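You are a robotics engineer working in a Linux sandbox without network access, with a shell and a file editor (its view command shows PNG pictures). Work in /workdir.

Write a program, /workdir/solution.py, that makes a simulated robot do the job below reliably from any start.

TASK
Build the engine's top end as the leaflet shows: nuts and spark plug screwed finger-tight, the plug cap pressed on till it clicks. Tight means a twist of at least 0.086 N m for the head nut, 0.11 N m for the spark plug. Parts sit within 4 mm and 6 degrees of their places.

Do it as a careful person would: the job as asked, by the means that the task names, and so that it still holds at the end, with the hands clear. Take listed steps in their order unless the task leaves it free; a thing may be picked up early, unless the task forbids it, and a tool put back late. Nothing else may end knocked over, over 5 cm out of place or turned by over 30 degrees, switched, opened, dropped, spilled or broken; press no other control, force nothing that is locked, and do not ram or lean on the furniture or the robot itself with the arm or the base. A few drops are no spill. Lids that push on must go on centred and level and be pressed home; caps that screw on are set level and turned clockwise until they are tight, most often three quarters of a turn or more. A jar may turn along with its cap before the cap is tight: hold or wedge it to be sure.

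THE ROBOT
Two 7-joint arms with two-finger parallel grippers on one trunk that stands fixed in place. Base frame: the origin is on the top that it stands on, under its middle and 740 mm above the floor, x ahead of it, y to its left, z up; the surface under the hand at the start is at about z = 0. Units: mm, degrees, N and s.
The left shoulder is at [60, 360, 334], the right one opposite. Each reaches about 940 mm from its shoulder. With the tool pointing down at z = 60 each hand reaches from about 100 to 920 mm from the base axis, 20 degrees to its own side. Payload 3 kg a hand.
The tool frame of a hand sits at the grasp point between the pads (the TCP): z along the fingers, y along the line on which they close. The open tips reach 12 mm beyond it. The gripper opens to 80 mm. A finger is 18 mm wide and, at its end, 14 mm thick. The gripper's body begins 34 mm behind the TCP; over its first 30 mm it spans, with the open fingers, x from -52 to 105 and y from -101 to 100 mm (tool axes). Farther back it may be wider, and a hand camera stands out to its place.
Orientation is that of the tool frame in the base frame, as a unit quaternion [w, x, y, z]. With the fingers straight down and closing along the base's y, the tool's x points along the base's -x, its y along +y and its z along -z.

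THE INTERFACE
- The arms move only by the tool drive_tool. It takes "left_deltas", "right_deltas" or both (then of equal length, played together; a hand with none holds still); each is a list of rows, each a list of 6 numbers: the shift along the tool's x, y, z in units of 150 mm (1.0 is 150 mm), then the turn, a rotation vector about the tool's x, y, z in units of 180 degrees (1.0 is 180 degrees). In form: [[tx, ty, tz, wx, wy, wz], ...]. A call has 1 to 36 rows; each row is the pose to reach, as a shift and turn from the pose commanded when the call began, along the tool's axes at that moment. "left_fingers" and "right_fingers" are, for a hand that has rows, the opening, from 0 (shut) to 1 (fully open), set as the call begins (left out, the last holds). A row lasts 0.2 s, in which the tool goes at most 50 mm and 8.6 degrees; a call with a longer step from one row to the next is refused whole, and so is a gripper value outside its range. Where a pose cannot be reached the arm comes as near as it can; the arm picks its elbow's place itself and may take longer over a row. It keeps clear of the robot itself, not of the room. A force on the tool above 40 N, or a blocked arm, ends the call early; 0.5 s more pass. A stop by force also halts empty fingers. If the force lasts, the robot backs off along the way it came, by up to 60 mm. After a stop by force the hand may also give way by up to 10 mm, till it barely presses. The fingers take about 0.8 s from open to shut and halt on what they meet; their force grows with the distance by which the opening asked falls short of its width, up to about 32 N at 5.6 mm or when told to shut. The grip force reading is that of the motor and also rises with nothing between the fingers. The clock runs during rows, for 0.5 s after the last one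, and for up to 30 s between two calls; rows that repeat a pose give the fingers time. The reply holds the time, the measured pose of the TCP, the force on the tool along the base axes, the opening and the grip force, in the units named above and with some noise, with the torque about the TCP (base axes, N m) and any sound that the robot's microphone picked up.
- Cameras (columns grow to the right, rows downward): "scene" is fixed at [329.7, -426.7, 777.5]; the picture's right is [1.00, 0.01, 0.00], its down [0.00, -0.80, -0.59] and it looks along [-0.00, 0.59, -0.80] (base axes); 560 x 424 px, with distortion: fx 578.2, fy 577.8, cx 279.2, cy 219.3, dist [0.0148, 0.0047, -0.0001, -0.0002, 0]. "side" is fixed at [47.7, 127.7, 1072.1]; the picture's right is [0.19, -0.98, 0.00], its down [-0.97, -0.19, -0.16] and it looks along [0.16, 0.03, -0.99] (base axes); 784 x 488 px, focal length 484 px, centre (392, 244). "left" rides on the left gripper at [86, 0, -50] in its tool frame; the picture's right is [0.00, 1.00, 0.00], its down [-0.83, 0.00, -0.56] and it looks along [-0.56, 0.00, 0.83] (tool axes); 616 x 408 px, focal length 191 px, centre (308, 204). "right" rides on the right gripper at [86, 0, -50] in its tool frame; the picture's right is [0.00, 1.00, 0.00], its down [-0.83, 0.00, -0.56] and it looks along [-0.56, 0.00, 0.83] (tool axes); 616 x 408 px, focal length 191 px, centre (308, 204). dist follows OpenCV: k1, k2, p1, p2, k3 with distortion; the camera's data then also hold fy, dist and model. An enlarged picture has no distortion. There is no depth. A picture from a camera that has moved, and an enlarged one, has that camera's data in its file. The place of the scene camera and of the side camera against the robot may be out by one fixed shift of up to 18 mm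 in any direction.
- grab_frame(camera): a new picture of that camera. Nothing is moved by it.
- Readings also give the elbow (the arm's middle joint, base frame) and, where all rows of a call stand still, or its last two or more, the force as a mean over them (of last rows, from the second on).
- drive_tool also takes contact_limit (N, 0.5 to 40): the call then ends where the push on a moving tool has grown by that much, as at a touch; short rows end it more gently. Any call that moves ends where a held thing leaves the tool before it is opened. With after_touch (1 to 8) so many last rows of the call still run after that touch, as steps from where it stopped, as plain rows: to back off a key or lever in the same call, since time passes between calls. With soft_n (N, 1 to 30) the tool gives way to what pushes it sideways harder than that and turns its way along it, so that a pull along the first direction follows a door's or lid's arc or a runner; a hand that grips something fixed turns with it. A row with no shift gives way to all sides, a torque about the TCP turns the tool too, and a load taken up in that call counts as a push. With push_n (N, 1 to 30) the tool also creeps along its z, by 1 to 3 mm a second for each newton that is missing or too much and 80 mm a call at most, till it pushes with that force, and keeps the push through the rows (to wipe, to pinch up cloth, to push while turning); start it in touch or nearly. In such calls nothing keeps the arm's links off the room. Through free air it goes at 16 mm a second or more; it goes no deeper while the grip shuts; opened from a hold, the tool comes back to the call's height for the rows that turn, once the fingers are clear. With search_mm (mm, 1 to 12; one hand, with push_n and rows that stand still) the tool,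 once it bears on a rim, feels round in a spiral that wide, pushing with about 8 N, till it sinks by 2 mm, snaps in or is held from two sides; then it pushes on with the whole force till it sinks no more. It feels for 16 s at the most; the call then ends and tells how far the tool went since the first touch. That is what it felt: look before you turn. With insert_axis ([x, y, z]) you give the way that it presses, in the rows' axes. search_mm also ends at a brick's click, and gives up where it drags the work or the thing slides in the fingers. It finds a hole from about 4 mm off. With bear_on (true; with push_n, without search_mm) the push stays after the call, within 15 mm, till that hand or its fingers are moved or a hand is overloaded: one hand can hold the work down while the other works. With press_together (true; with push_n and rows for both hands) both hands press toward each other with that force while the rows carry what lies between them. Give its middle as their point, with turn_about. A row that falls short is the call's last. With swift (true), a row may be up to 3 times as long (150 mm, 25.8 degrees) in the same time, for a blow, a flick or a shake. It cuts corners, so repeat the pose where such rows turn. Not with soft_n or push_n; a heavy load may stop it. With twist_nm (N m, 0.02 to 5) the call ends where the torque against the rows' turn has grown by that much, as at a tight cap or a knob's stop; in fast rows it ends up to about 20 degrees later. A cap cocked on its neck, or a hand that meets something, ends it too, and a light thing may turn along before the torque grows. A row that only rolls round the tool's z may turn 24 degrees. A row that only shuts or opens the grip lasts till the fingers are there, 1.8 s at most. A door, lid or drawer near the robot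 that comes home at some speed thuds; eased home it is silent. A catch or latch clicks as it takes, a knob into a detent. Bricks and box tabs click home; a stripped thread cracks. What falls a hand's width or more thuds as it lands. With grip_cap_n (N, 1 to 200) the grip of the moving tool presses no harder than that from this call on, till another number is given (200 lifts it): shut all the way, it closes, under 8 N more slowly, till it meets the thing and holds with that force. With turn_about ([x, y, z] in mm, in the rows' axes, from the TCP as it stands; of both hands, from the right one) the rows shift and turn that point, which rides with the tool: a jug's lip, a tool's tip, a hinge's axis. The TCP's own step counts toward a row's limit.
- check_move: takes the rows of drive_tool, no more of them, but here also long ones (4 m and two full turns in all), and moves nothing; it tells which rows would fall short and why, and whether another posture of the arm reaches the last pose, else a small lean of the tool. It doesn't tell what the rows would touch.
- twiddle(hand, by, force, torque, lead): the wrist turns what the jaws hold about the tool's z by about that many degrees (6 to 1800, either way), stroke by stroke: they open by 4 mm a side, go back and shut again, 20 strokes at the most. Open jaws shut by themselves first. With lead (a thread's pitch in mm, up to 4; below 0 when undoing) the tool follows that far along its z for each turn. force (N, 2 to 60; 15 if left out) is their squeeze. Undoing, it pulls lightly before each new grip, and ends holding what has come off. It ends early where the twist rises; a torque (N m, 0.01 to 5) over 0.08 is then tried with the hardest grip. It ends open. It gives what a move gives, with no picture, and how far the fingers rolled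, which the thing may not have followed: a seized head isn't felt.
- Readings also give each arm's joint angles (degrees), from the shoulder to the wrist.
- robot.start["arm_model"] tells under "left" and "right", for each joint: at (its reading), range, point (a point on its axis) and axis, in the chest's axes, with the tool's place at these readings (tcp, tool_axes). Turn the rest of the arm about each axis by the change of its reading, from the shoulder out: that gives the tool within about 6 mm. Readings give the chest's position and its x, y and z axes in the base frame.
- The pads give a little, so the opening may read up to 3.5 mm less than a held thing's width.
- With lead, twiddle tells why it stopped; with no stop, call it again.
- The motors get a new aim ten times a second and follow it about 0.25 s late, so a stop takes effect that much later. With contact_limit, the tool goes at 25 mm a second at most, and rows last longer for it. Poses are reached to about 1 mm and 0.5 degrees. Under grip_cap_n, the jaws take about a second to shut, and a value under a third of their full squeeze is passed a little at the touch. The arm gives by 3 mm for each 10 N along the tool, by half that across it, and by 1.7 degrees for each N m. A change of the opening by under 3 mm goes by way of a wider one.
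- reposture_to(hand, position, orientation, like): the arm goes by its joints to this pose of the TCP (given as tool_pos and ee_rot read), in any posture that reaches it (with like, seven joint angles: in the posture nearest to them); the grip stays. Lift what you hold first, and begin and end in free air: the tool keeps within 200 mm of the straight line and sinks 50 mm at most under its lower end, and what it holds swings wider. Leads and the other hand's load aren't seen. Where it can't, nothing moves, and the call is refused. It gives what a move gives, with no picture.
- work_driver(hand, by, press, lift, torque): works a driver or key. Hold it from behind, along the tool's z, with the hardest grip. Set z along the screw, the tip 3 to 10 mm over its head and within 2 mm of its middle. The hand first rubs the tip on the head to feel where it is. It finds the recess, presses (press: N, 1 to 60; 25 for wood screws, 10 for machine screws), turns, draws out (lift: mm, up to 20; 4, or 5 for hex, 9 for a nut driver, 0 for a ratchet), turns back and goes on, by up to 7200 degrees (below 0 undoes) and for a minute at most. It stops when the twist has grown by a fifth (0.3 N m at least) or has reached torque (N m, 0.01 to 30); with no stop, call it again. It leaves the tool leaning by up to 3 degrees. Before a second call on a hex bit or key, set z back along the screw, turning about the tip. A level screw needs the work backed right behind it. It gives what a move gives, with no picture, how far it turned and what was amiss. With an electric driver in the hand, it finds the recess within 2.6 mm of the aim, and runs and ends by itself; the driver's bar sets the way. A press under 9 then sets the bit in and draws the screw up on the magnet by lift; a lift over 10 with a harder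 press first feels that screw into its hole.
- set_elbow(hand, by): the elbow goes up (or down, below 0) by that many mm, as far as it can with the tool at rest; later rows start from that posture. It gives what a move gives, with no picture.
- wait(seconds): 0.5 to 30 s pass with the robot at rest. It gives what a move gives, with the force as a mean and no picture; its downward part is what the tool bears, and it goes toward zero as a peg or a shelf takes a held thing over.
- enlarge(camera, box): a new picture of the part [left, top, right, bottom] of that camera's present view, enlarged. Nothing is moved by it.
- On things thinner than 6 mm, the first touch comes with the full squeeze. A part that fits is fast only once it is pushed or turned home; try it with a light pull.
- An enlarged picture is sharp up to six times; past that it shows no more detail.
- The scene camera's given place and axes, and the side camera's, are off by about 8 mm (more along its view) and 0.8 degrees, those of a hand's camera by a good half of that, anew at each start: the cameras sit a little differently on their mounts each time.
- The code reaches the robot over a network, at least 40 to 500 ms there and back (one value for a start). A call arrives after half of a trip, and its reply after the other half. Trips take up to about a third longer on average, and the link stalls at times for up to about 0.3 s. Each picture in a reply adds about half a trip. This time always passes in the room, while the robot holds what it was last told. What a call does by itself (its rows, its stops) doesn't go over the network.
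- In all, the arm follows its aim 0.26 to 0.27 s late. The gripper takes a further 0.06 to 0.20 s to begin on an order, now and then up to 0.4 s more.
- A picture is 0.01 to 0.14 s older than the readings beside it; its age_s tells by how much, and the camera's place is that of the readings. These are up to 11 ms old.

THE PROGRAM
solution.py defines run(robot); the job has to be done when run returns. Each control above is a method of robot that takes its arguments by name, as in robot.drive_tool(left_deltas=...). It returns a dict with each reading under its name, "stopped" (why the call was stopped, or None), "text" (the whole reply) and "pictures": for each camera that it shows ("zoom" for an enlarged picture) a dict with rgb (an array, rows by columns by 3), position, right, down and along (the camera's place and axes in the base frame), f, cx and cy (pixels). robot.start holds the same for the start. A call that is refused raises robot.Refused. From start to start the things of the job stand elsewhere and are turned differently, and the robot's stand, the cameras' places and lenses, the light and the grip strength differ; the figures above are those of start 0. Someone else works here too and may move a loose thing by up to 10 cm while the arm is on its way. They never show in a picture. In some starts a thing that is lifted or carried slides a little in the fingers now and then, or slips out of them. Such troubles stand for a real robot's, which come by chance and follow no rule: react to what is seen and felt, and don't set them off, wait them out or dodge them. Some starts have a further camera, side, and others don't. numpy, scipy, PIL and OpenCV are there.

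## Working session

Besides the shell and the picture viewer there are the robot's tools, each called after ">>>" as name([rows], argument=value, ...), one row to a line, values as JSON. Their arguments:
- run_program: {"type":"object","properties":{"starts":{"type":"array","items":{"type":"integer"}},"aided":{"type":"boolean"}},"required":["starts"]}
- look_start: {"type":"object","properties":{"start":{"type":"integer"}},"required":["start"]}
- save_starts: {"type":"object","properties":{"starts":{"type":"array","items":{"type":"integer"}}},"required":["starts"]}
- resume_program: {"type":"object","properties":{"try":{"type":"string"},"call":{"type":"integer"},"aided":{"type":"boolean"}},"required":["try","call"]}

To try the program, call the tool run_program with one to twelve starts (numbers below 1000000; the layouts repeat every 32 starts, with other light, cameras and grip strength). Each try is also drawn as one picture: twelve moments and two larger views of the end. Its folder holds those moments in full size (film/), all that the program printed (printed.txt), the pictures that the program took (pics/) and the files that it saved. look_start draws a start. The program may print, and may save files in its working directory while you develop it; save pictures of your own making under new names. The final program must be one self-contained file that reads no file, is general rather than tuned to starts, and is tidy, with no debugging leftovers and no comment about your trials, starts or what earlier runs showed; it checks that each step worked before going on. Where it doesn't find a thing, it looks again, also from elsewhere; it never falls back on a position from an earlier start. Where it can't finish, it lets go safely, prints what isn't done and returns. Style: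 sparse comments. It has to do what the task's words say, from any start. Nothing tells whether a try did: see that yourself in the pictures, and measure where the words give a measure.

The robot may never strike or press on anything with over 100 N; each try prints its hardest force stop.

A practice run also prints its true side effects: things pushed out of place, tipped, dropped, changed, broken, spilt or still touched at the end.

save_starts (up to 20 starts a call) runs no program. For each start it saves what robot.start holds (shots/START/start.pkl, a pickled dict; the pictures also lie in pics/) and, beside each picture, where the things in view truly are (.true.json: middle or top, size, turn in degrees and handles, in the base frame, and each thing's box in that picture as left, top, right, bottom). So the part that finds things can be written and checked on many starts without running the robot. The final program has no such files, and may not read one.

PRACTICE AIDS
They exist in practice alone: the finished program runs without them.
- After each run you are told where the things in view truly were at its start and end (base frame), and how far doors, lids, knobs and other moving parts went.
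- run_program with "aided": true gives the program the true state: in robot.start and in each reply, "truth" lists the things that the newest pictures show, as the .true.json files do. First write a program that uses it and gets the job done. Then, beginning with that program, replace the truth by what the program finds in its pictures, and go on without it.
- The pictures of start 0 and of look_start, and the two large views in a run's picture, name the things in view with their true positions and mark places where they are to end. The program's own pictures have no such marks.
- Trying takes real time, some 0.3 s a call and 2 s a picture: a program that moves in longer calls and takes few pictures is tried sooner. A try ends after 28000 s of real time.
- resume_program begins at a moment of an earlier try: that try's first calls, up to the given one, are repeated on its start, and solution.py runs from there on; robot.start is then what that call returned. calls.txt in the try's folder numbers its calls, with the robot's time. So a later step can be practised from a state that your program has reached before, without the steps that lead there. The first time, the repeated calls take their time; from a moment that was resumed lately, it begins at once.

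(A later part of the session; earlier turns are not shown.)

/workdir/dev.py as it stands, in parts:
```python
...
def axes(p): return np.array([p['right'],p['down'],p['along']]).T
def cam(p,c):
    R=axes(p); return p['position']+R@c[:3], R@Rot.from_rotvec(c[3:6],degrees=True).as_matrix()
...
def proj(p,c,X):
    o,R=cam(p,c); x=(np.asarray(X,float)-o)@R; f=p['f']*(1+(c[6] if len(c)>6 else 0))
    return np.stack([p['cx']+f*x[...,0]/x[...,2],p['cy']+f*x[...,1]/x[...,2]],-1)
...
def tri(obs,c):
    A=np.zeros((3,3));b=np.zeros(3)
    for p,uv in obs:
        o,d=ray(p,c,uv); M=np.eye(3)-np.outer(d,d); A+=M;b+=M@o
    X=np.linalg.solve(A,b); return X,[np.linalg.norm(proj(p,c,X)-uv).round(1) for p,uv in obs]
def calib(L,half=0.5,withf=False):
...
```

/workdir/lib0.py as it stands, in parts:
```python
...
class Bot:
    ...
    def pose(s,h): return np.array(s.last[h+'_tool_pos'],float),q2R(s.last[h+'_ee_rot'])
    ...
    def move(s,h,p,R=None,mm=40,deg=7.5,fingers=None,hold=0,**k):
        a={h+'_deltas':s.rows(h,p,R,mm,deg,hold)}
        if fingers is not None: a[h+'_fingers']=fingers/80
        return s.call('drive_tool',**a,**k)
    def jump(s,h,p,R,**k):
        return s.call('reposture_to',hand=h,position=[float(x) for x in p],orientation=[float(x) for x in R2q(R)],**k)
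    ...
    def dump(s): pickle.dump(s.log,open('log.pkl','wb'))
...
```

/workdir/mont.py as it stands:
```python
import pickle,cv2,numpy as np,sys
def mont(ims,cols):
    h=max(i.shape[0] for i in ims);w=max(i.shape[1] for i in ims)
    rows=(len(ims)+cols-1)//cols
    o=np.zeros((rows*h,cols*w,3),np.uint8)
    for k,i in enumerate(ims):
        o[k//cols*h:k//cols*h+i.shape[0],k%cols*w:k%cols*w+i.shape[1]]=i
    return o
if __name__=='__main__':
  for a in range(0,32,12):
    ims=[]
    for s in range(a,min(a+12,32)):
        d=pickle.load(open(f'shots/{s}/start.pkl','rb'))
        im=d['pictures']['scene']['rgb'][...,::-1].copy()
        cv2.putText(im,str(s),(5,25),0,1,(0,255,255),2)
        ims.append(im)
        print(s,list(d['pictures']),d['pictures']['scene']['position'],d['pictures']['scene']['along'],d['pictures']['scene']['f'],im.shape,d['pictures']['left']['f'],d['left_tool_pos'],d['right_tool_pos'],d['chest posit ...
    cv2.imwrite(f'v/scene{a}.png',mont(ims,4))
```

```bash
cd /workdir; cat >> dev.py <<'E'
def ortho(p,c,x0,x1,y0,y1,z,s,grid=None):
    ys=np.arange(y1,y0,-s)-s/2; xs=np.arange(x1,x0,-s)-s/2
    X,Y=np.meshgrid(xs,ys,indexing='ij'); uv=(proj(p,c,np.stack([X,Y,0*X+z],-1))-.5).astype('f4')
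    im=cv2.remap(p['rgb'][...,::-1].copy(),uv[...,0],uv[...,1],cv2.INTER_CUBIC)
    if grid:
        for x in np.arange(np.ceil(x0/grid)*grid,x1,grid):
            r=int((x1-x)/s); im[min(r,im.shape[0]-1),::3]=(0,255,255); cv2.putText(im,f'{x:g}',(0,r),0,.4,(0,255,255))
        for y in np.arange(np.ceil(y0/grid)*grid,y1,grid):
            r=int((y1-y)/s); im[::3,min(r,im.shape[1]-1)]=(0,255,255); cv2.putText(im,f'{y:g}',(r,10),0,.4,(0,255,255))
    return im
E
python3 - <<'E'
from dev import *
L=pickle.load(open('runs/004_start0/log.pkl','rb'))
c=calib(L)
a=ortho(L[0],c,-150,750,-400,700,0,1.2,100);b=ortho(L[8],c,-150,750,-400,700,0,1.2,100)
cv2.imwrite('v/a.png',mont([a,b],2))
V=[L[i] for i in (1,3,5,7,9,13)]
print(tri([(L[1],(828-616,147)),(L[3],(1447-1232,286)),(L[9],(1619-1232,644-408))],c))
print(tri([(L[1],(952-616,146)),(L[3],(1565-1232,287)),(L[9],(1612-1232,749-408))],c))
print(tri([(L[1],(831-616,269)),(L[3],(1459-1232,368)),(L[9],(1497-1232,647-408))],c))
print(tri([(L[1],(952-616,268)),(L[3],(1563-1232,369)),(L[9],(1505-1232,747-408))],c))
print('pocket',tri([(L[1],(728-616,184)),(L[3],(1338-1232,168))],c),tri([(L[1],(783-616,220)),(L[3],(1396-1232,201))],c))
print('bolt',tri([(L[1],(992-616,126)),(L[3],(1616-1232,52)),(L[5],(282,440-408))],c))
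print('piston',tri([(L[1],(898-616,204)),(L[9],(1555-1232,625-408))],c))
print('deck',tri([(L[1],(838-616,150)),(L[3],(1448-1232,158))],c))
E
```

```text
4326 3137 0.2841598350116051 [ 0.474 -5.595 -5.562 -0.317 -0.52   0.016] [0.169 0.134 0.239 0.02  0.026 0.023]
(array([297.0505596 , 131.87672731, 198.71088432]), [np.float64(1.1), np.float64(1.4), np.float64(1.5)])
(array([296.78060893, 178.41505789, 201.25079818]), [np.float64(0.4), np.float64(1.6), np.float64(1.3)])
(array([342.66157035, 132.13216278, 199.17899998]), [np.float64(0.8), np.float64(1.0), np.float64(0.5)])
(array([341.90141208, 178.33652001, 200.62379631]), [np.float64(1.5), np.float64(0.9), np.float64(1.0)])
pocket (array([309.01344441,  55.26740568,  78.22081178]), [np.float64(1.1), np.float64(1.2)]) (array([329.43416071,  85.11827269,  78.88848122]), [np.float64(0.4), np.float64(0.4)])
bolt (array([270.54741942, 212.91413487,   5.67953114]), [np.float64(0.8), np.float64(0.6), np.float64(0.6)])
piston (array([319.66550988, 154.90541493, 135.27515873]), [np.float64(0.8), np.float64(0.8)])
deck (array([291.73243581, 121.57233723, 101.59034083]), [np.float64(0.3), np.float64(0.3)])
```

View /workdir/v/a.png

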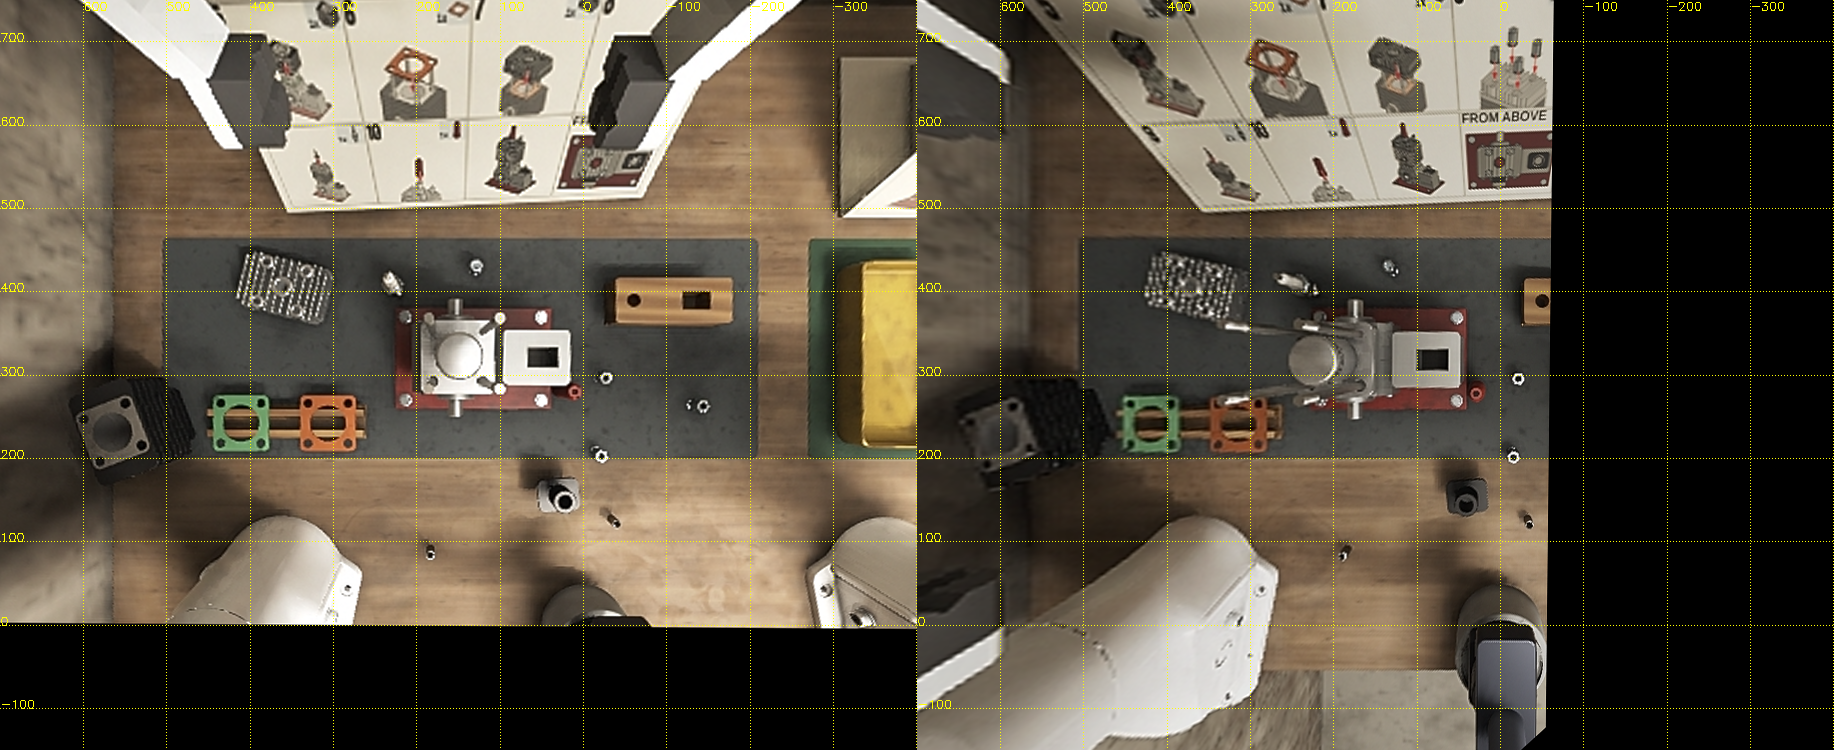

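>>> save_starts(starts=[32,36,37,61,64,68])

```text
shots/32: start.pkl, pics/000_scene.true.json, pics/000_right.true.json, pics/000_left.true.json, pics/000_side.true.json
shots/36: start.pkl, pics/000_scene.true.json, pics/000_right.true.json, pics/000_left.true.json, pics/000_side.true.json
shots/37: start.pkl, pics/000_scene.true.json, pics/000_right.true.json, pics/000_left.true.json, pics/000_side.true.json
shots/61: start.pkl, pics/000_scene.true.json, pics/000_right.true.json, pics/000_left.true.json, pics/000_side.true.json
shots/64: start.pkl, pics/000_scene.true.json, pics/000_right.true.json, pics/000_left.true.json, pics/000_side.true.json
shots/68: start.pkl, pics/000_scene.true.json, pics/000_right.true.json, pics/000_left.true.json, pics/000_side.true.json
```

```bash
cd /workdir; cat > truth.py <<'E'
import json,glob
def truth(s):
    seen={}
    for f in glob.glob(f'shots/{s}/pics/*.true.json'):
        for t in json.load(open(f))['things']:
            seen[(t['name'],tuple(t['centre']))]=t
    return [t for k,t in sorted(seen.items())]
E
python3 - <<'E'
from truth import *
import pickle
for s in (0,32,64,4,36,68,5,37,29,61):
    d=pickle.load(open(f'shots/{s}/start.pkl','rb'))
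    print(s,list(d['pictures']),d['pictures']['scene']['position'],d['left_tool_pos'],d['left_joint angles'],[(t['name'][-4:],[int(x) for x in t['centre']],int(t['yaw'])) for t in truth(s) if t['name'] in('cylinder barrel','spark plug','base gasket','top end leaflet')])
for s in (4,5,14,27,9,28):
    print(s,[t for t in truth(s) if t['tilt'] or t['foot_top_z'][0]>1 and 'gasket' not in t['name']])
for s in (0,1,7):
    d=pickle.load(open(f'shots/{s}/start.pkl','rb'))
    import numpy as np
    for h in ('left','right'):
        m=d['arm_model'][h];P=np.array(m['point']);A=np.array(m['axis'])
        n=np.linalg.norm
        print(h,P[0],n(P[2]-P[1]),n(P[3]-P[2]),n(P[4]-P[3]),n(P[6]-P[5]),n(np.array(m['tcp'])-P[6]),(np.array(m['tcp'])+d['chest position']-d[h+'_tool_pos']).round(1),m['range'][6])
E
```

```text
0 ['scene', 'right', 'left', 'side'] [ 329.7 -426.7  777.5] [403.1, 432.8, 419.2] [-7.5, -38.2, -3.6, 141.3, -2.3, 76.9, -9.8] [('sket', [245, 400, 19], -90), ('rrel', [239, 516, 33], -159), ('plug', [402, 225, 36], -83), ('flet', [598, 147, 133], -88)]
32 ['scene', 'right', 'left', 'side'] [ 579.1 -372.6  699.5] [367.1, 410.1, 440.4] [-3.3, -45.8, -4.2, 142.8, -3.0, 82.8, -5.9] [('sket', [245, 400, 19], -90), ('rrel', [239, 516, 33], -159), ('plug', [402, 225, 36], -83), ('flet', [598, 147, 133], -87)]
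64 ['scene', 'right', 'left', 'side'] [ 171.8 -533.6  690.3] [346.1, 408.1, 347.0] [-7.6, -49.8, -1.7, 158.8, -1.3, 71.0, -8.2] [('sket', [245, 400, 19], -90), ('rrel', [239, 516, 33], -159), ('plug', [402, 225, 36], -83), ('flet', [598, 147, 133], -88)]
4 ['scene', 'right', 'left', 'side'] [-113.9 -296.5  964.3] [542.3, 373.1, 437.4] [-1.1, -14.3, -0.4, 118.8, -0.1, 75.5, -1.5] [('sket', [245, 400, 19], -90), ('rrel', [376, 317, 33], -1), ('plug', [385, -108, 40], 28), ('flet', [597, 127, 133], -94)]
36 ['scene', 'right', 'left', 'side'] [ 580.6 -559.4  527.5] [516.9, 365.8, 389.1] [0.1, -17.9, -0.7, 129.4, -0.2, 68.5, -0.5] [('sket', [245, 400, 19], -90), ('rrel', [376, 317, 33], -1), ('plug', [385, -108, 40], 28), ('flet', [597, 127, 133], -94)]
68 ['scene', 'right', 'left', 'side'] [ 370.3 -733.7  490.4] [502.3, 286.6, 420.9] [4.0, -20.2, 4.7, 126.8, 1.7, 73.4, 7.9] [('sket', [245, 400, 19], -90), ('rrel', [376, 317, 33], -1), ('plug', [385, -108, 40], 28), ('flet', [597, 127, 133], -94)]
5 ['scene', 'right', 'left', 'side'] [ 470.3 -635.4  677.7] [551.1, 357.9, 354.0] [1.1, -10.6, -0.8, 127.3, -0.2, 63.3, 0.4] [('sket', [245, 400, 19], -90), ('rrel', [405, 324, 33], 123), ('plug', [460, 139, 10], 111), ('flet', [618, 187, 133], -91)]
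37 ['scene', 'right', 'left', 'side'] [ 494.1 -457.3  829.5] [603.9, 325.1, 375.7] [2.8, -2.2, 0.8, 114.5, 0.0, 67.6, 3.6] [('sket', [245, 400, 19], -90), ('rrel', [405, 324, 33], 123), ('plug', [460, 139, 10], 111), ('flet', [618, 187, 133], -91)]
29 ['scene', 'right', 'left', 'side'] [ 345.9 -209.2  943.2] [68.3, 779.6, 342.8] [-88.6, -22.7, -0.2, 140.7, -0.1, 62.0, -88.8] [('sket', [245, 800, 19], -90), ('rrel', [134, 520, 33], 164), ('plug', [282, 278, 36], -173)]
61 ['scene', 'right', 'left', 'side'] [-102.2   50.   868.1] [68.4, 779.8, 385.6] [-86.8, -24.5, -1.8, 135.8, -0.8, 68.6, -88.1] [('sket', [245, 800, 19], -90), ('rrel', [134, 520, 33], 164), ('plug', [282, 278, 36], -173)]
4 [{'name': 'spark plug', 'centre': [385.0, -108.0, 40.0], 'size': [24.0, 21.0, 72.0], 'yaw': 28.0, 'tilt': 24, 'foot_top_z': [1.0, 80.0], 'box': [6, 19, 41, 36]}]
5 [{'name': 'spark plug', 'centre': [460.0, 139.0, 10.0], 'size': [24.0, 21.0, 72.0], 'yaw': 111.0, 'tilt': 90, 'foot_top_z': [0.0, 21.0], 'box': [162, 44, 198, 95]}]
14 [{'name': 'plug cap', 'centre': [391.0, -6.0, 9.0], 'size': [20.0, 20.0, 49.0], 'yaw': -106.0, 'tilt': 90, 'foot_top_z': [-4.0, 23.0], 'box': [105, 92, 123, 118]}]
27 [{'name': 'spark plug', 'centre': [231.0, 222.0, 10.0], 'size': [24.0, 21.0, 72.0], 'yaw': -171.0, 'tilt': 90, 'foot_top_z': [-5.0, 26.0]}]
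9 [{'name': 'spark plug', 'centre': [379.0, 125.0, 42.0], 'size': [24.0, 21.0, 72.0], 'yaw': -69.0, 'tilt': 0, 'foot_top_z': [6.0, 79.0]}]
28 [{'name': 'reed valve', 'centre': [263.0, 56.0, 31.0], 'size': [46.0, 36.0, 50.0], 'yaw': 53.0, 'tilt': 0, 'foot_top_z': [6.0, 56.0]}]
left [ 60. 360.   0.] 316.01805328177056 82.49430283358966 392.73045463778334 138.5203956101772 100.0000499999875 [-0.1 -0.   0.2] [-209.0, 119.0]
right [  60. -360.    0.] 316.08524166749703 82.51315046706193 392.6881077903939 138.62416816702634 100.00000000000001 [-0.2 -0.2 -0.1] [-209.0, 119.0]
left [ 60. 360.   0.] 316.06844195521955 82.50484834238532 392.760932374899 138.5302133110319 100.0 [ 0.1  0.  -0.2] [-209.0, 119.0]
right [  60. -360.    0.] 315.99844936328407 82.5366585221379 392.78812354754314 138.48869990002794 100.00004999998751 [-0.1  0.1  0. ] [-209.0, 119.0]
left [ 60. 360.   0.] 316.01661348732915 82.4488932612197 392.7736370990294 138.5154504017512 100.0 [0.1 0.3 0.2] [-209.0, 119.0]
right [  60. -360.    0.] 315.99587022617874 82.48108874160185 392.80118380677015 138.54042731275229 100.00000000000001 [0.2 0.1 0.1] [-209.0, 119.0]
```

```bash
mkdir -p /workdir/src; cd /workdir; cat > src/10_geom.py <<'E'
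"""Builds the top end of a two-stroke engine in the order of its leaflet. Units: mm, degrees, N."""
import itertools

import cv2
import numpy as np
from scipy import ndimage
from scipy.optimize import least_squares
from scipy.spatial.transform import Rotation

X, Y, Z = np.eye(3)
DOWN = np.diag([-1.0, 1.0, -1.0])
norm = np.linalg.norm


class Failed(Exception):
    """A step did not work."""


def vec(*v):
    return np.array(v, float)


def unit(v):
    return v / np.maximum(norm(v, axis=-1, keepdims=True), 1e-9)


def dot(a, b):
    return (a * b).sum(-1)


def turn(axis, degrees=1.0):
    return Rotation.from_rotvec(np.multiply.outer(degrees, axis), degrees=True).as_matrix()


def rotvec(R):
    return Rotation.from_matrix(R).as_rotvec(degrees=True)


def wrap(angle, period=360.0):
    return (angle + period / 2) % period - period / 2


class Pose:
    def __init__(self, p=(0, 0, 0), R=np.eye(3)):
        self.p, self.R = np.array(p, float), np.array(R, float)

    def __matmul__(self, other):
        return Pose(self.at(other.p), self.R @ other.R)

    def __add__(self, shift):
        return Pose(self.p + shift, self.R)

    def at(self, points):
        return np.asarray(points, float) @ self.R.T + self.p

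    def local(self, points):
        return (np.asarray(points, float) - self.p) @ self.R

    @property
    def inv(self):
        return Pose(-self.p @ self.R, self.R.T)

    @property
    def yaw(self):
        return np.degrees(np.arctan2(self.R[1, 0] - self.R[0, 1], self.R[0, 0] + self.R[1, 1]))

    @property
    def tilt(self):
        return np.degrees(np.arccos(np.clip(self.R[2, 2], -1, 1)))

    def toward(self, other, share):
        return Pose(self.p + share * (other.p - self.p), self.R @ turn(rotvec(self.R.T @ other.R), share))


def upright(p, yaw=0.0):
    return Pose(p, turn(Z, yaw))


E
cat > src/20_kin.py <<'E'
class Chain:
    """Kinematics of one seven-joint arm, from the model that the robot gives."""

    def __init__(self, model, chest):
        self.zero, self.limits = np.array(model["at"]), np.array(model["range"])
        self.points, self.axes = chest.at(model["point"]), unit(np.array(model["axis"]) @ chest.R.T)
        self.home = chest @ Pose(model["tcp"], Rotation.from_matrix(np.array(model["tool_axes"]).T).as_matrix())
        shoulder, _, upper, elbow, wrist, _, flange = self.points
        a = self.axes
        fore = a[4] * np.sign(dot(a[4], elbow - wrist))
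        tool = self.home.R[:, 2]
        balls = [(1, shoulder + k * a[1], 66) for k in (-62, 0, 62)]
        balls += [(2, shoulder + k * (upper - shoulder), 64) for k in (0.35, 0.55, 0.75)]
        balls += [(3, elbow + k * a[3], 60) for k in (-55, 0, 55)]
        balls += [(4, wrist + k * fore, 58) for k in (330, 280, 225)]
        balls += [(4, wrist + k * fore + s * a[5], r) for k, s, r in ((170, 50, 48), (115, 75, 40), (60, 82, 42), (0, 82, 50))]
        balls += [(5, wrist, 54), (5, flange - 107 * tool, 52), (5, flange - 140 * tool, 50), (5, flange - 60 * tool, 50)]
        balls += [(6, flange - 20 * tool, 50)]
        self.link = np.array([b[0] for b in balls])
        self.centres = np.array([b[1] for b in balls])
        self.radii = np.array([b[2] for b in balls], float)

    def frames(self, q):
        q = np.atleast_2d(q)
        R, t, out = np.eye(3), np.zeros(3), []
        for k in range(7):
            step = turn(self.axes[k], q[:, k] - self.zero[k])
            t = t + (R @ (self.points[k] - step @ self.points[k])[..., None])[..., 0]
            R = R @ step
            out.append((R, t))
        return np.stack([R for R, _ in out], 1), np.stack([t for _, t in out], 1)

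    def tool(self, q):
        R, t = self.frames(q)
        return [Pose(b, a) @ self.home for a, b in zip(R[:, 6], t[:, 6])]

    def balls(self, q):
        R, t = self.frames(q)
        return np.einsum("nkij,kj->nki", R[:, self.link], self.centres) + t[:, self.link]

    @staticmethod
    def _angle(axis, u, v):
        return np.degrees(np.arctan2(np.cross(u, v) @ axis, dot(u, v) - (u @ axis) * (v @ axis)))

    def _two_angles(self, a, b, u, v, side):
        """The turns about the square axes b, then a, that take u to v."""
        u, v = np.broadcast_arrays(unit(u), unit(v))
        with np.errstate(invalid="ignore"):
            mid = np.outer(v @ a, a) + np.outer(u @ b, b)
            mid += np.outer(side * np.sqrt(1 - dot(mid, mid)), np.cross(a, b))
        return self._angle(a, mid, v), self._angle(b, u, mid)

    def postures(self, pose, rolls=None, margin=4.0):
        """All joint angles that reach a pose, for a range of angles of the last joint."""
        a, zero = self.axes, self.zero
        shoulder, elbow, wrist = self.points[[0, 3, 4]]
        if rolls is None:
            rolls = np.arange(self.limits[6, 0] + margin + 1, self.limits[6, 1] - margin, 4.0)
        q7, s5, s1 = [g.ravel() for g in np.meshgrid(rolls, (-1, 1), (-1, 1))]
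        goal, back = pose @ self.home.inv, turn(a[6], zero[6] - q7)
        R = goal.R @ back
        t = goal.at(self.points[6] - back @ self.points[6])
        span = norm(R @ wrist + t - shoulder, axis=1)
        u, v = wrist - elbow, shoulder - elbow
        with np.errstate(invalid="ignore"):
            bend = np.degrees(np.arccos((u @ u + v @ v - span ** 2) / (2 * norm(u) * norm(v))))
        straight = self._angle(a[3], u, v)
        d4 = straight - np.sign(straight) * bend
        R4 = turn(a[3], np.nan_to_num(d4))
        seen = np.einsum("nji,nj->ni", R, shoulder - t) - wrist
        d5, d6 = self._two_angles(a[4], a[5], seen, v @ R4 + elbow - wrist, s5)
        R3 = R @ (R4 @ turn(a[4], np.nan_to_num(d5)) @ turn(a[5], np.nan_to_num(d6))).transpose(0, 2, 1)
        d1, d2 = self._two_angles(a[0], a[1], a[2], R3 @ a[2], s1)
        rest = (turn(a[0], np.nan_to_num(d1)) @ turn(a[1], np.nan_to_num(d2))).transpose(0, 2, 1) @ R3
        d3 = self._angle(a[2], a[3], rest @ a[3])
        middle = self.limits.mean(1)
        q = middle + wrap(np.c_[d1, d2, d3, d4, d5, d6, q7 - zero[6]] + zero - middle)
        return q[(q > self.limits[:, 0] + margin).all(1) & (q < self.limits[:, 1] - margin).all(1)]


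E
cat > t_kin.py <<'E'
exec(open('src/10_geom.py').read()+open('src/20_kin.py').read())
import pickle,time
d=pickle.load(open('shots/0/start.pkl','rb'))
chest=Pose(d['chest position'],np.array(d['chest axes']).T)
rng=np.random.default_rng(0)
for h in ('left','right'):
    c=Chain(d['arm_model'][h],chest)
    for k in range(6):
        q=rng.uniform(c.limits[:,0]+10,c.limits[:,1]-10);q[3]=rng.uniform(40,165)
        T=c.tool(q)[0]
        s=c.postures(T,[q[6]]);t=time.time();A=c.postures(T);t=time.time()-t
        print(len(s),abs(s-q).max(1).min().round(2),len(A),max(norm(x.p-T.p) for x in c.tool(A)).round(2),round(t*1000,1))
c=Chain(d['arm_model']['left'],chest)
for q,p in [([24.2, -59.2, 6.9, 149.9, 6.9, 82.7, 21.0],[280.3, 204.4, 446.3]),([-29.2, -67.9, 54.0, 144.3, 47.8, 90.8, 88.9],[324.8,117.4,349.7]),([14.2, -20.4, 14.9, 150.7, -9.0, 31.9, 36.0],[470.0, 149.7, 299.8])]:
    print(c.tool(q)[0].p-p,(c.balls(q)[0][:,1]+c.radii).round())
E
python3 t_kin.py
```

```text
4 0.05 23 0.06 0.9
1 0.01 99 0.08 0.8
2 0.05 120 0.07 0.8
4 0.04 45 0.07 0.7
1 0.0 63 0.07 0.7
2 0.01 105 0.07 0.7
2 0.03 190 0.11 0.7
3 0.01 33 0.07 0.7
2 0.01 134 0.08 0.7
1 0.01 31 0.05 0.7
1 0.22 43 0.03 0.7
2 0.01 22 0.06 0.7
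[ 0.07914592 -0.00776659  0.17912765] [369. 426. 482. 463. 485. 507. 456. 505. 553. 470. 447. 421. 430. 418.
 401. 381. 313. 270. 270. 265. 262.]
[ 0.01880455 -0.24829856  0.32266944] [372. 426. 480. 374. 345. 317. 191. 228. 264. 165. 166. 167. 208. 226.
 236. 245. 167. 166. 164. 165. 165.]
[-0.09198419  0.24042937 -0.60524001] [366. 426. 486. 433. 439. 444. 360. 408. 456. 359. 344. 327. 341. 336.
 327. 317. 254. 201. 198. 199. 199.]
```

```bash
cd /workdir; sed -i 's/for k in (-55, 0, 55)\]/for k in (-55, 0, 68)]/; s/elbow + k \* a\[3\], 60)/elbow + k * a[3], 62)/' src/20_kin.py; cat src/10_geom.py src/20_kin.py lib0.py > solution.py; cat >> solution.py <<'E'
def run(robot):
    b=Bot(robot); d=robot.start
    c=Chain(d['arm_model']['right'],Pose(d['chest position'],np.array(d['chest axes']).T))
    s=d['pictures']['scene']
    def go(T):
        Q=c.postures(T); q0=np.array(b.last['right_joint angles'])
        q=Q[np.argmin(((Q-q0)**2*[1,1,1,1,.5,.5,.3]).sum(1))]
        t=b.last['time_s']
        r=b.jump('right',T.p,T.R,like=[float(x) for x in q])
        print('go',q.round(1),(r['right_joint angles']-q).round(1),(b.pose('right')[0]-T.p).round(1),r['time_s']-t,r['stopped'])
    def shot(tag,box):
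        p=dict(robot.enlarge(camera='scene',box=box)['pictures']['zoom']);p['tag']=tag;p['tool']=b.pose('right');b.log.append(p)
    P=s['position']+600*s['along']+vec(90,0,0)
    for k,a in enumerate((0,90,180,270)):
        z=s['right'];x=turn(z,a)@s['along']
        go(Pose(P,np.c_[x,np.cross(z,x),z]))
        shot(f'h{a}',[110,105,410,332])
        if k<2: shot(f'f{a}',[290,165,410,275])
    go(Pose([400,-100,300],DOWN))
    for w in (80,40,20,10,0):
        r=b.move('right',b.pose('right')[0],None,fingers=w,hold=4);print(w,r['right_grip_width'],r['right_gripper_force'],r['time_s'])
        p,R=b.pose('right');b.shot('right',f'g{w}',p,3)
    for step in (0,.2,.2,.2,-.2,-.2,-.2,.5,.5,-.5,-.5,1,-1,0,0,3,-3):
        p0=b.pose('right')[0]
        r=robot.drive_tool(right_deltas=[[step/150,step/150,0,0,0,0]]);b.last=r
        p1=b.pose('right')[0]
        r=robot.wait(seconds=0.5);b.last=r
        print(step,(p1-p0).round(2),b.pose('right')[0],r['right_ee_rot'],r['right_wrist_force'],r['right_ft_torque'])
    print(r['text'])
    b.dump()
E
```

```text
(no output)
```

>>> run_program(starts=[0], aided=true)

```text
start 0: the program ran to its end; ended at 61 s after 55 calls; force stops 0; side effects: none; picture: runs/007_start0/film.png
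truly, at the start (base frame, mm): hollow dowel middle [92.0, 183.0, 8.0], turned 31.0 degrees; hollow dowel middle [128.0, -33.0, 8.0], turned 69.0 degrees; base gasket middle [245.0, 400.0, 19.0], turned -90.0 degrees; head gasket middle [245.0, 300.0, 19.0], turned -90.0 degrees; cylinder barrel middle [239.0, 516.0, 33.0], turned -159.0 degrees; cylinder head middle [402.0, 352.0, 12.0], turned 76.0 degrees; reed valve middle [167.0, 38.0, 25.0], turned 95.0 degrees; head nut middle [427.0, 130.0, 9.0], turned 156.0 degrees; head nut middle [298.0, -20.0, 9.0], turned -155.0 degrees; head nut middle [207.0, -15.0, 9.0], turned -167.0 degrees; head nut middle [265.0, -132.0, 9.0], turned -38.0 degrees; spark plug middle [402.0, 225.0, 36.0], turned -83.0 degrees; plug cap middle [284.0, 28.0, 25.0], turned 165.0 degrees; top end leaflet middle [598.0, 147.0, 133.0], turned -88.0 degrees
truly, at the end (base frame, mm): hollow dowel middle [92.0, 183.0, 8.0], turned 31.0 degrees; hollow dowel middle [128.0, -33.0, 8.0], turned 69.0 degrees; base gasket middle [245.0, 400.0, 19.0], turned -90.0 degrees; head gasket middle [245.0, 300.0, 19.0], turned -90.0 degrees; cylinder barrel middle [239.0, 516.0, 33.0], turned -159.0 degrees; cylinder head middle [402.0, 352.0, 12.0], turned 76.0 degrees; reed valve middle [167.0, 38.0, 25.0], turned 95.0 degrees; head nut middle [427.0, 130.0, 9.0], turned 156.0 degrees; head nut middle [298.0, -20.0, 9.0], turned -155.0 degrees; head nut middle [207.0, -15.0, 9.0], turned -167.0 degrees; head nut middle [265.0, -132.0, 9.0], turned -38.0 degrees; spark plug middle [402.0, 225.0, 36.0], turned -83.0 degrees; plug cap middle [284.0, 28.0, 25.0], turned 165.0 degrees; top end leaflet middle [598.0, 147.0, 133.0], turned -88.0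 degrees; scrap tray middle [325.0, -355.0, 15.0], turned -90.0 degrees
.5
0 0.0 24.5 28.4
0 [0. 0. 0.] [ 399.9 -100.   299.7] [-0.001, 0.001, 1.0, 0.0] [0.3, -0.5, 0.5] [0.0, -0.02, 0.01]
0.2 [0. 0. 0.] [ 399.9 -100.   299.7] [-0.001, 0.001, 1.0, 0.0] [0.8, 0.4, 0.4] [-0.01, 0.01, 0.02]
0.2 [-1.1  1.1 -0.1] [398.9 -99.  299.7] [-0.001, 0.001, 1.0, 0.0] [0.3, 0.0, 0.3] [0.01, -0.02, -0.03]
0.2 [0. 0. 0.] [398.9 -99.  299.7] [-0.001, 0.001, 1.0, 0.0] [-0.5, 0.1, -0.3] [0.0, 0.01, 0.0]
-0.2 [0. 0. 0.] [398.9 -99.  299.7] [-0.001, 0.001, 1.0, 0.0] [1.0, 0.4, 0.0] [-0.01, -0.01, 0.0]
-0.2 [0.6 0.  0.7] [399.4 -98.8 300.5] [-0.001, 0.001, 1.0, 0.0] [0.7, 0.4, -1.1] [-0.01, -0.02, 0.05]
-0.2 [ 1.1 -0.1 -0.1] [400.4 -98.9 300.3] [-0.001, 0.001, 1.0, 0.0] [0.4, 0.2, 0.7] [0.02, 0.02, 0.01]
0.5 [-1.2  0.1 -0.1] [399.3 -98.8 300.2] [-0.001, 0.001, 1.0, 0.0] [0.1, -0.8, -0.7] [0.03, -0.01, -0.02]
0.5 [ 0.  -0.1  0. ] [399.3 -98.9 300.2] [-0.001, 0.001, 1.0, 0.0] [0.0, 1.1, 0.0] [0.03, -0.01, 0.01]
-0.5 [0. 0. 0.] [399.3 -98.9 300.2] [-0.001, 0.001, 1.0, 0.0] [0.4, -0.1, -0.3] [0.02, 0.01, 0.01]
-0.5 [ 0.  -0.9 -0.2] [399.3 -99.8 300.1] [-0.001, 0.001, 1.0, 0.0] [-0.1, 0.3, -0.1] [0.04, 0.0, 0.0]
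1 [-1.   1.   0.1] [398.4 -98.9 300.2] [-0.001, 0.001, 1.0, 0.0] [-0.5, 0.4, 0.3] [0.0, -0.03, 0.0]
-1 [ 1.  -0.9 -0.2] [399.3 -99.8 300. ] [-0.001, 0.001, 1.0, 0.0] [0.3, 0.2, 0.1] [0.0, 0.0, 0.0]
0 [0. 0. 0.] [399.3 -99.8 300. ] [-0.001, 0.001, 1.0, 0.0] [0.1, 0.3, 0.0] [0.04, -0.05, 0.02]
0 [0. 0. 0.] [399.3 -99.8 300. ] [-0.001, 0.001, 1.0, 0.0] [0.2, -1.3, 0.2] [0.0, 0.01, -0.01]
3 [-2.4  2.4 -0.1] [397.  -97.5 300. ] [-0.001, 0.001, 1.0, 0.0] [0.1, 0.0, -0.6] [-0.03, 0.0, 0.0]
-3 [ 3.  -3.1 -0.2] [ 399.9 -100.4  299.7] [-0.001, 0.001, 1.0, 0.0] [-0.1, -0.8, 0.8] [0.01, 0.01, 0.04]
time_s: 60.5
left_tool_pos: [403.1, 432.8, 419.2]
left_ee_rot: [0.0, 0.0, 1.0, 0.0]
left_wrist_force: [0.3, -0.8, -0.2]
left_mean force: [-0.19, 0.32, 0.4]
left_ft_torque: [-0.02, 0.0, -0.02]
left_grip_width: 80.1
left_gripper_force: 0.0
left_joint angles: [-7.5, -38.2, -3.6, 141.3, -2.3, 76.9, -9.8]
left_elbow: [-71.3, 349.1, 634.4]
right_tool_pos: [399.9, -100.4, 299.7]
right_ee_rot: [-0.001, 0.001, 1.0, 0.0]
right_wrist_force: [-0.1, -0.8, 0.8]
right_mean force: [-0.15, -0.01, -0.29]
right_ft_torque: [0.01, 0.01, 0.04]
right_grip_width: 0.0
right_gripper_force: 25.1
right_joint angles: [19.8, -19.3, 16.9, 143.4, 6.8, 55.4, 32.1]
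right_elbow: [24.8, -346.9, 658.2]
chest position: [0.0, -0.1, 333.9]
chest axes: [[1.0, 0.0, 0.0], [0.0, 1.0, 0.0], [0.0, 0.0, 1.0]]
```

```bash
cd /workdir; head -12 runs/007_start0/printed.txt; python3 - <<'E'
from dev import *
L=pickle.load(open('runs/007_start0/log.pkl','rb'))
ims=[]
for p in L:
    im=p['rgb'][...,::-1].copy()
    if p['tag'][0] in 'hf':
        T,R=p['tool'];k=0 if p['tag'][1:] in('90','270') else 1
        g=50 if p['tag'][0]=='h' else 10
        for a in range(-150,151,g):
            e=np.zeros(3);e[k]=a
            u=proj(p,np.zeros(6),[T+R@(e+[0,0,-250]),T+R@(e+[0,0,50])]).astype(int);cv2.line(im,u[0],u[1],(0,255,255) if a else (0,0,255),1)
        for a in range(-250,51,g):
            e=np.zeros(3);e[k]=150
            u=proj(p,np.zeros(6),[T+R@(e+[0,0,a]),T+R@(-e+[0,0,a])]).astype(int);cv2.line(im,u[0],u[1],(0,255,255) if a else (0,0,255),1)
        im=cv2.addWeighted(im,.4,p['rgb'][...,::-1].copy(),.6,0)
    cv2.putText(im,p['tag'],(5,20),0,.6,(0,255,255),2); ims.append(im)
cv2.imwrite('v/a.png',mont([ims[i] for i in (0,1,2,3,4,5,8,9,10)],3))
E
```

```text
go [  24.2  -12.8   34.6  159.1 -115.4   68.3 -168. ] [ 1.6  0.3 -1.5  0.1 -0.3  0.7 -0.1] [-0.3 -0.1 -0.4] 5.6 None
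go [   7.4  -16.6   51.3  158.6 -113.7   63.6  -76. ] [ 1.4  0.6 -1.2 -0.   0.1  0.9 -0.2] [-0.1  0.1  0.2] 3.200000000000001 None
go [  24.2  -12.8   34.6  159.1 -115.4   68.3   12. ] [-0.4 -0.2  0.3  0.1 -0.1 -0.3  0.2] [-0.4 -0.3 -0.1] 3.0999999999999996 None
go [   7.4  -16.6   51.3  158.6 -113.7   63.6  104. ] [ 1.6  0.4 -1.5  0.1 -0.3  0.5 -0.2] [-0.2  0.1  0.2] 3.0999999999999996 None
go [ 19.5 -19.3  17.3 143.4   6.9  55.3  32. ] [ 0.4  0.  -0.4  0.   0.   0.1  0.1] [ 0.   0.  -0.1] 3.8000000000000007 None
80 80.1 0.0 20.4
40 40.1 0.0 22.5
20 20.2 0.1 24.6
10 10.0 0.1 26.5
0 0.0 24.5 28.4
0 [0. 0. 0.] [ 399.9 -100.   299.7] [-0.001, 0.001, 1.0, 0.0] [0.3, -0.5, 0.5] [0.0, -0.02, 0.01]
0.2 [0. 0. 0.] [ 399.9 -100.   299.7] [-0.001, 0.001, 1.0, 0.0] [0.8, 0.4, 0.4] [-0.01, 0.01, 0.02]
```

View /workdir/v/a.png

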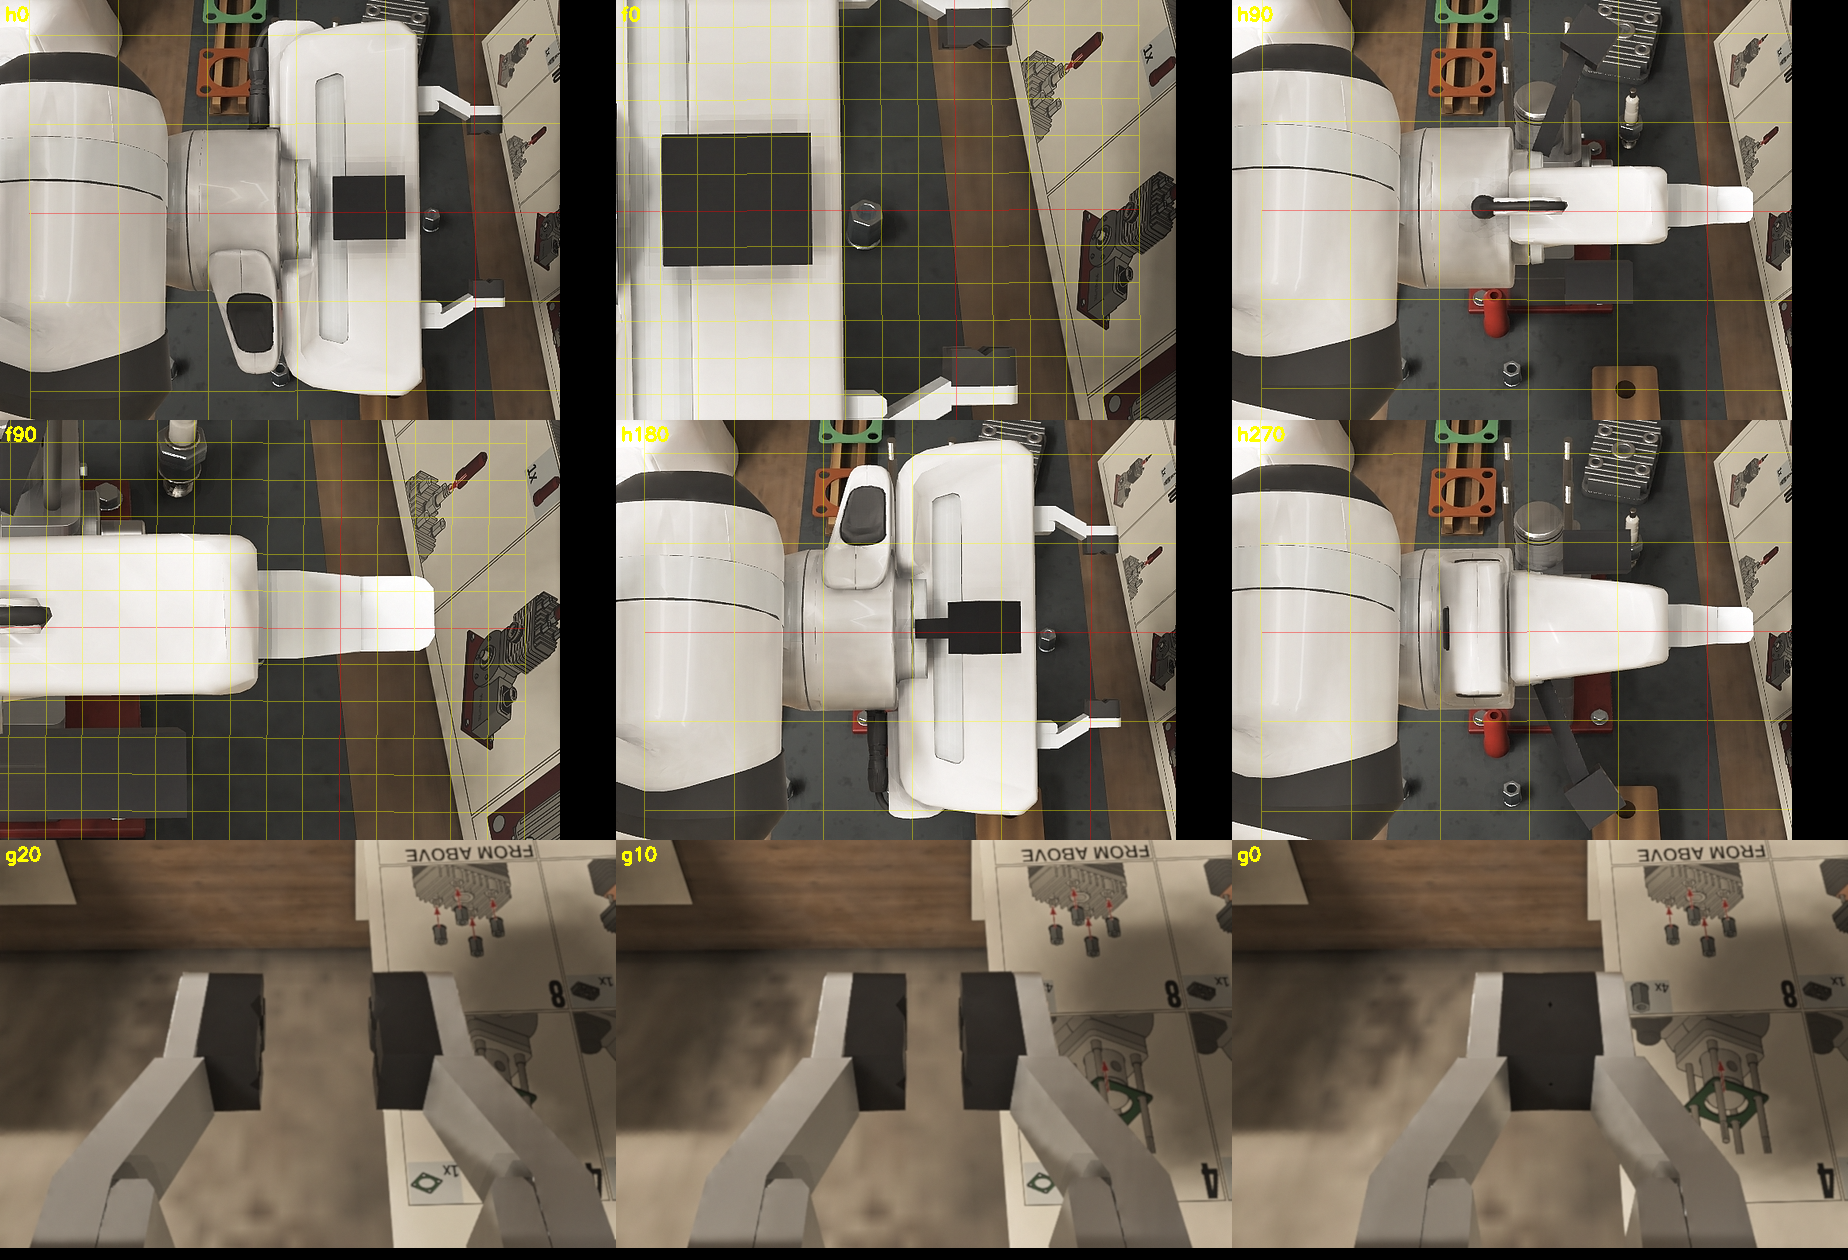

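```bash
cd /workdir; cat > src/30_room.py <<'E'
class Solid:
    """A box with rounded upright edges, given by its bounds in a frame."""

    def __init__(self, xs, ys, zs, corner=0.0, frame=Pose()):
        self.bounds, self.corner, self.frame = np.sort(np.array([xs, ys, zs], float)), corner, frame
        self.pose = frame @ Pose(self.bounds.mean(1))
        self.half = np.ptp(self.bounds, axis=1) / 2

    def within(self, frame):
        return Solid(*self.bounds, self.corner, frame @ self.frame)

    def distance(self, points):
        q = abs(self.pose.local(points)) - self.half
        a, b = q[..., 0] + self.corner, q[..., 1] + self.corner
        side = np.hypot(np.maximum(a, 0), np.maximum(b, 0)) + np.minimum(np.maximum(a, b), 0) - self.corner
        return np.hypot(np.maximum(side, 0), np.maximum(q[..., 2], 0)) + np.minimum(np.maximum(side, q[..., 2]), 0)

    def skin(self, step):
        grid = np.stack(np.meshgrid(*[np.linspace(-h, h, int(np.ceil(2 * h / step)) + 1) for h in self.half]), -1)
        grid = grid[(abs(grid) > self.half - 1e-6).any(-1)]
        core = np.clip(grid[:, :2], self.corner - self.half[:2], self.half[:2] - self.corner)
        out = grid[:, :2] - core
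        grid[:, :2] = core + unit(out) * np.minimum(norm(out, axis=1, keepdims=True), self.corner)
        return self.pose.at(grid)


def post(radius, z0, z1, x=0.0, y=0.0):
    return Solid((x - radius, x + radius), (y - radius, y + radius), (z0, z1), radius)


def gap(solids, points, radii=0.0, most=60.0):
    """The least distance from each set of balls (the last axis but one) to any solid."""
    best = np.full(points.shape[:-2], most)
    if points.size == 0:
        return best
    flat = points.reshape(-1, 3)
    low, high = flat.min(0), flat.max(0)
    for s in solids:
        if s.distance((low + high) / 2) - norm(high - low) / 2 - np.max(radii) < most:
            best = np.minimum(best, (s.distance(points) - radii).min(-1))
    return best


HAND = [Solid((-22, 22), (-102, 102), (-65, -34)), Solid((-32, 32), (-102, 102), (-100, -65)),
        Solid((-53, -25), (-17, 17), (-82, -40)), Solid((74, 107), (-16, 16), (-78, -38)),
        Solid((25, 80), (-8, 8), (-98, -58)), Solid((-30, 30), (-98, 98), (-150, -100))]
HAND_SKIN = np.vstack([s.skin(13) for s in HAND])
HAND_HULL = np.vstack([s.skin(34) for s in HAND])
LENS = Pose((86.3, 0, -50), turn(Y, -34.2) @ turn(Z, 90))


def fingers(opening):
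    w = opening / 2
    return [Solid((-x, x), (s * (w + a), s * (w + b)), zs) for s in (-1, 1)
            for x, a, b, zs in ((9, 0, 14, (-6, 12)), (10, 8, 22, (-16, -6)), (10.5, 14, 27, (-34, -16)))]


def finger_skin(opening, step=4.7):
    return np.vstack([s.skin(step) for s in fingers(opening)])


TRUNK = [post(50, 0, 70), Solid((-110, 50), (-32, 32), (60, 130)), post(26, 100, 1300, x=-20)]


def arm_base(shoulder):
    x, y, z = shoulder
    return [post(64, 0, z - 50, x, y), post(76, 0, 150, x, y), Solid((x - 155, x + 50), (y - 96, y + 96), (0, 55), 30)]


E
cat >> dev.py <<'E'
def draw_solids(im,p,c,solids,step=12,col=(0,255,255)):
    for s in solids:
        P=s.skin(step); o,R=cam(p,c); P=P[((P-o)@R)[:,2]>20]
        for u in proj(p,c,P):
            if 0<=u[0]<im.shape[1] and 0<=u[1]<im.shape[0]: im[int(u[1]),int(u[0])]=col
    return im
E
cat > t.py <<'E'
from dev import *
exec(open('src/10_geom.py').read()+open('src/20_kin.py').read()+open('src/30_room.py').read())
ims=[]
for s in (0,5,13,16,29,10):
    d=pickle.load(open(f'shots/{s}/start.pkl','rb'));p=d['pictures']['scene' if s!=29 else 'side']
    im=p['rgb'][...,::-1].copy()
    draw_solids(im,p,np.zeros(6),TRUNK+arm_base([60,360,334]),8)
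    chest=Pose(d['chest position'],np.array(d['chest axes']).T)
    for h in ('left','right'):
        c=Chain(d['arm_model'][h],chest)
        for b,r in zip(c.balls(d[h+'_joint angles'])[0],c.radii):
            z=(b-p['position'])@p['along']
            if z>200: cv2.circle(im,proj(p,np.zeros(6),b).astype(int),int(r*p['f']/z),(255,0,255),1)
        T=c.tool(d[h+'_joint angles'])[0]
        draw_solids(im,p,np.zeros(6),[x.within(T) for x in HAND+fingers(80)],8,(0,255,0))
    ims.append(im)
cv2.imwrite('v/a.png',mont(ims,3))
print(LENS.R,CAM_R,len(HAND_SKIN),len(HAND_HULL),len(finger_skin(20)))
E
python3 t.py
```

```text
[[ 1.83648779e-16 -8.27080574e-01 -5.62083378e-01]
 [ 1.00000000e+00  2.22044605e-16  0.00000000e+00]
 [ 1.24807582e-16 -5.62083378e-01  8.27080574e-01]] [[ 0.     -0.827  -0.5622]
 [ 1.      0.      0.    ]
 [ 0.     -0.5622  0.827 ]] 1082 200 516
```

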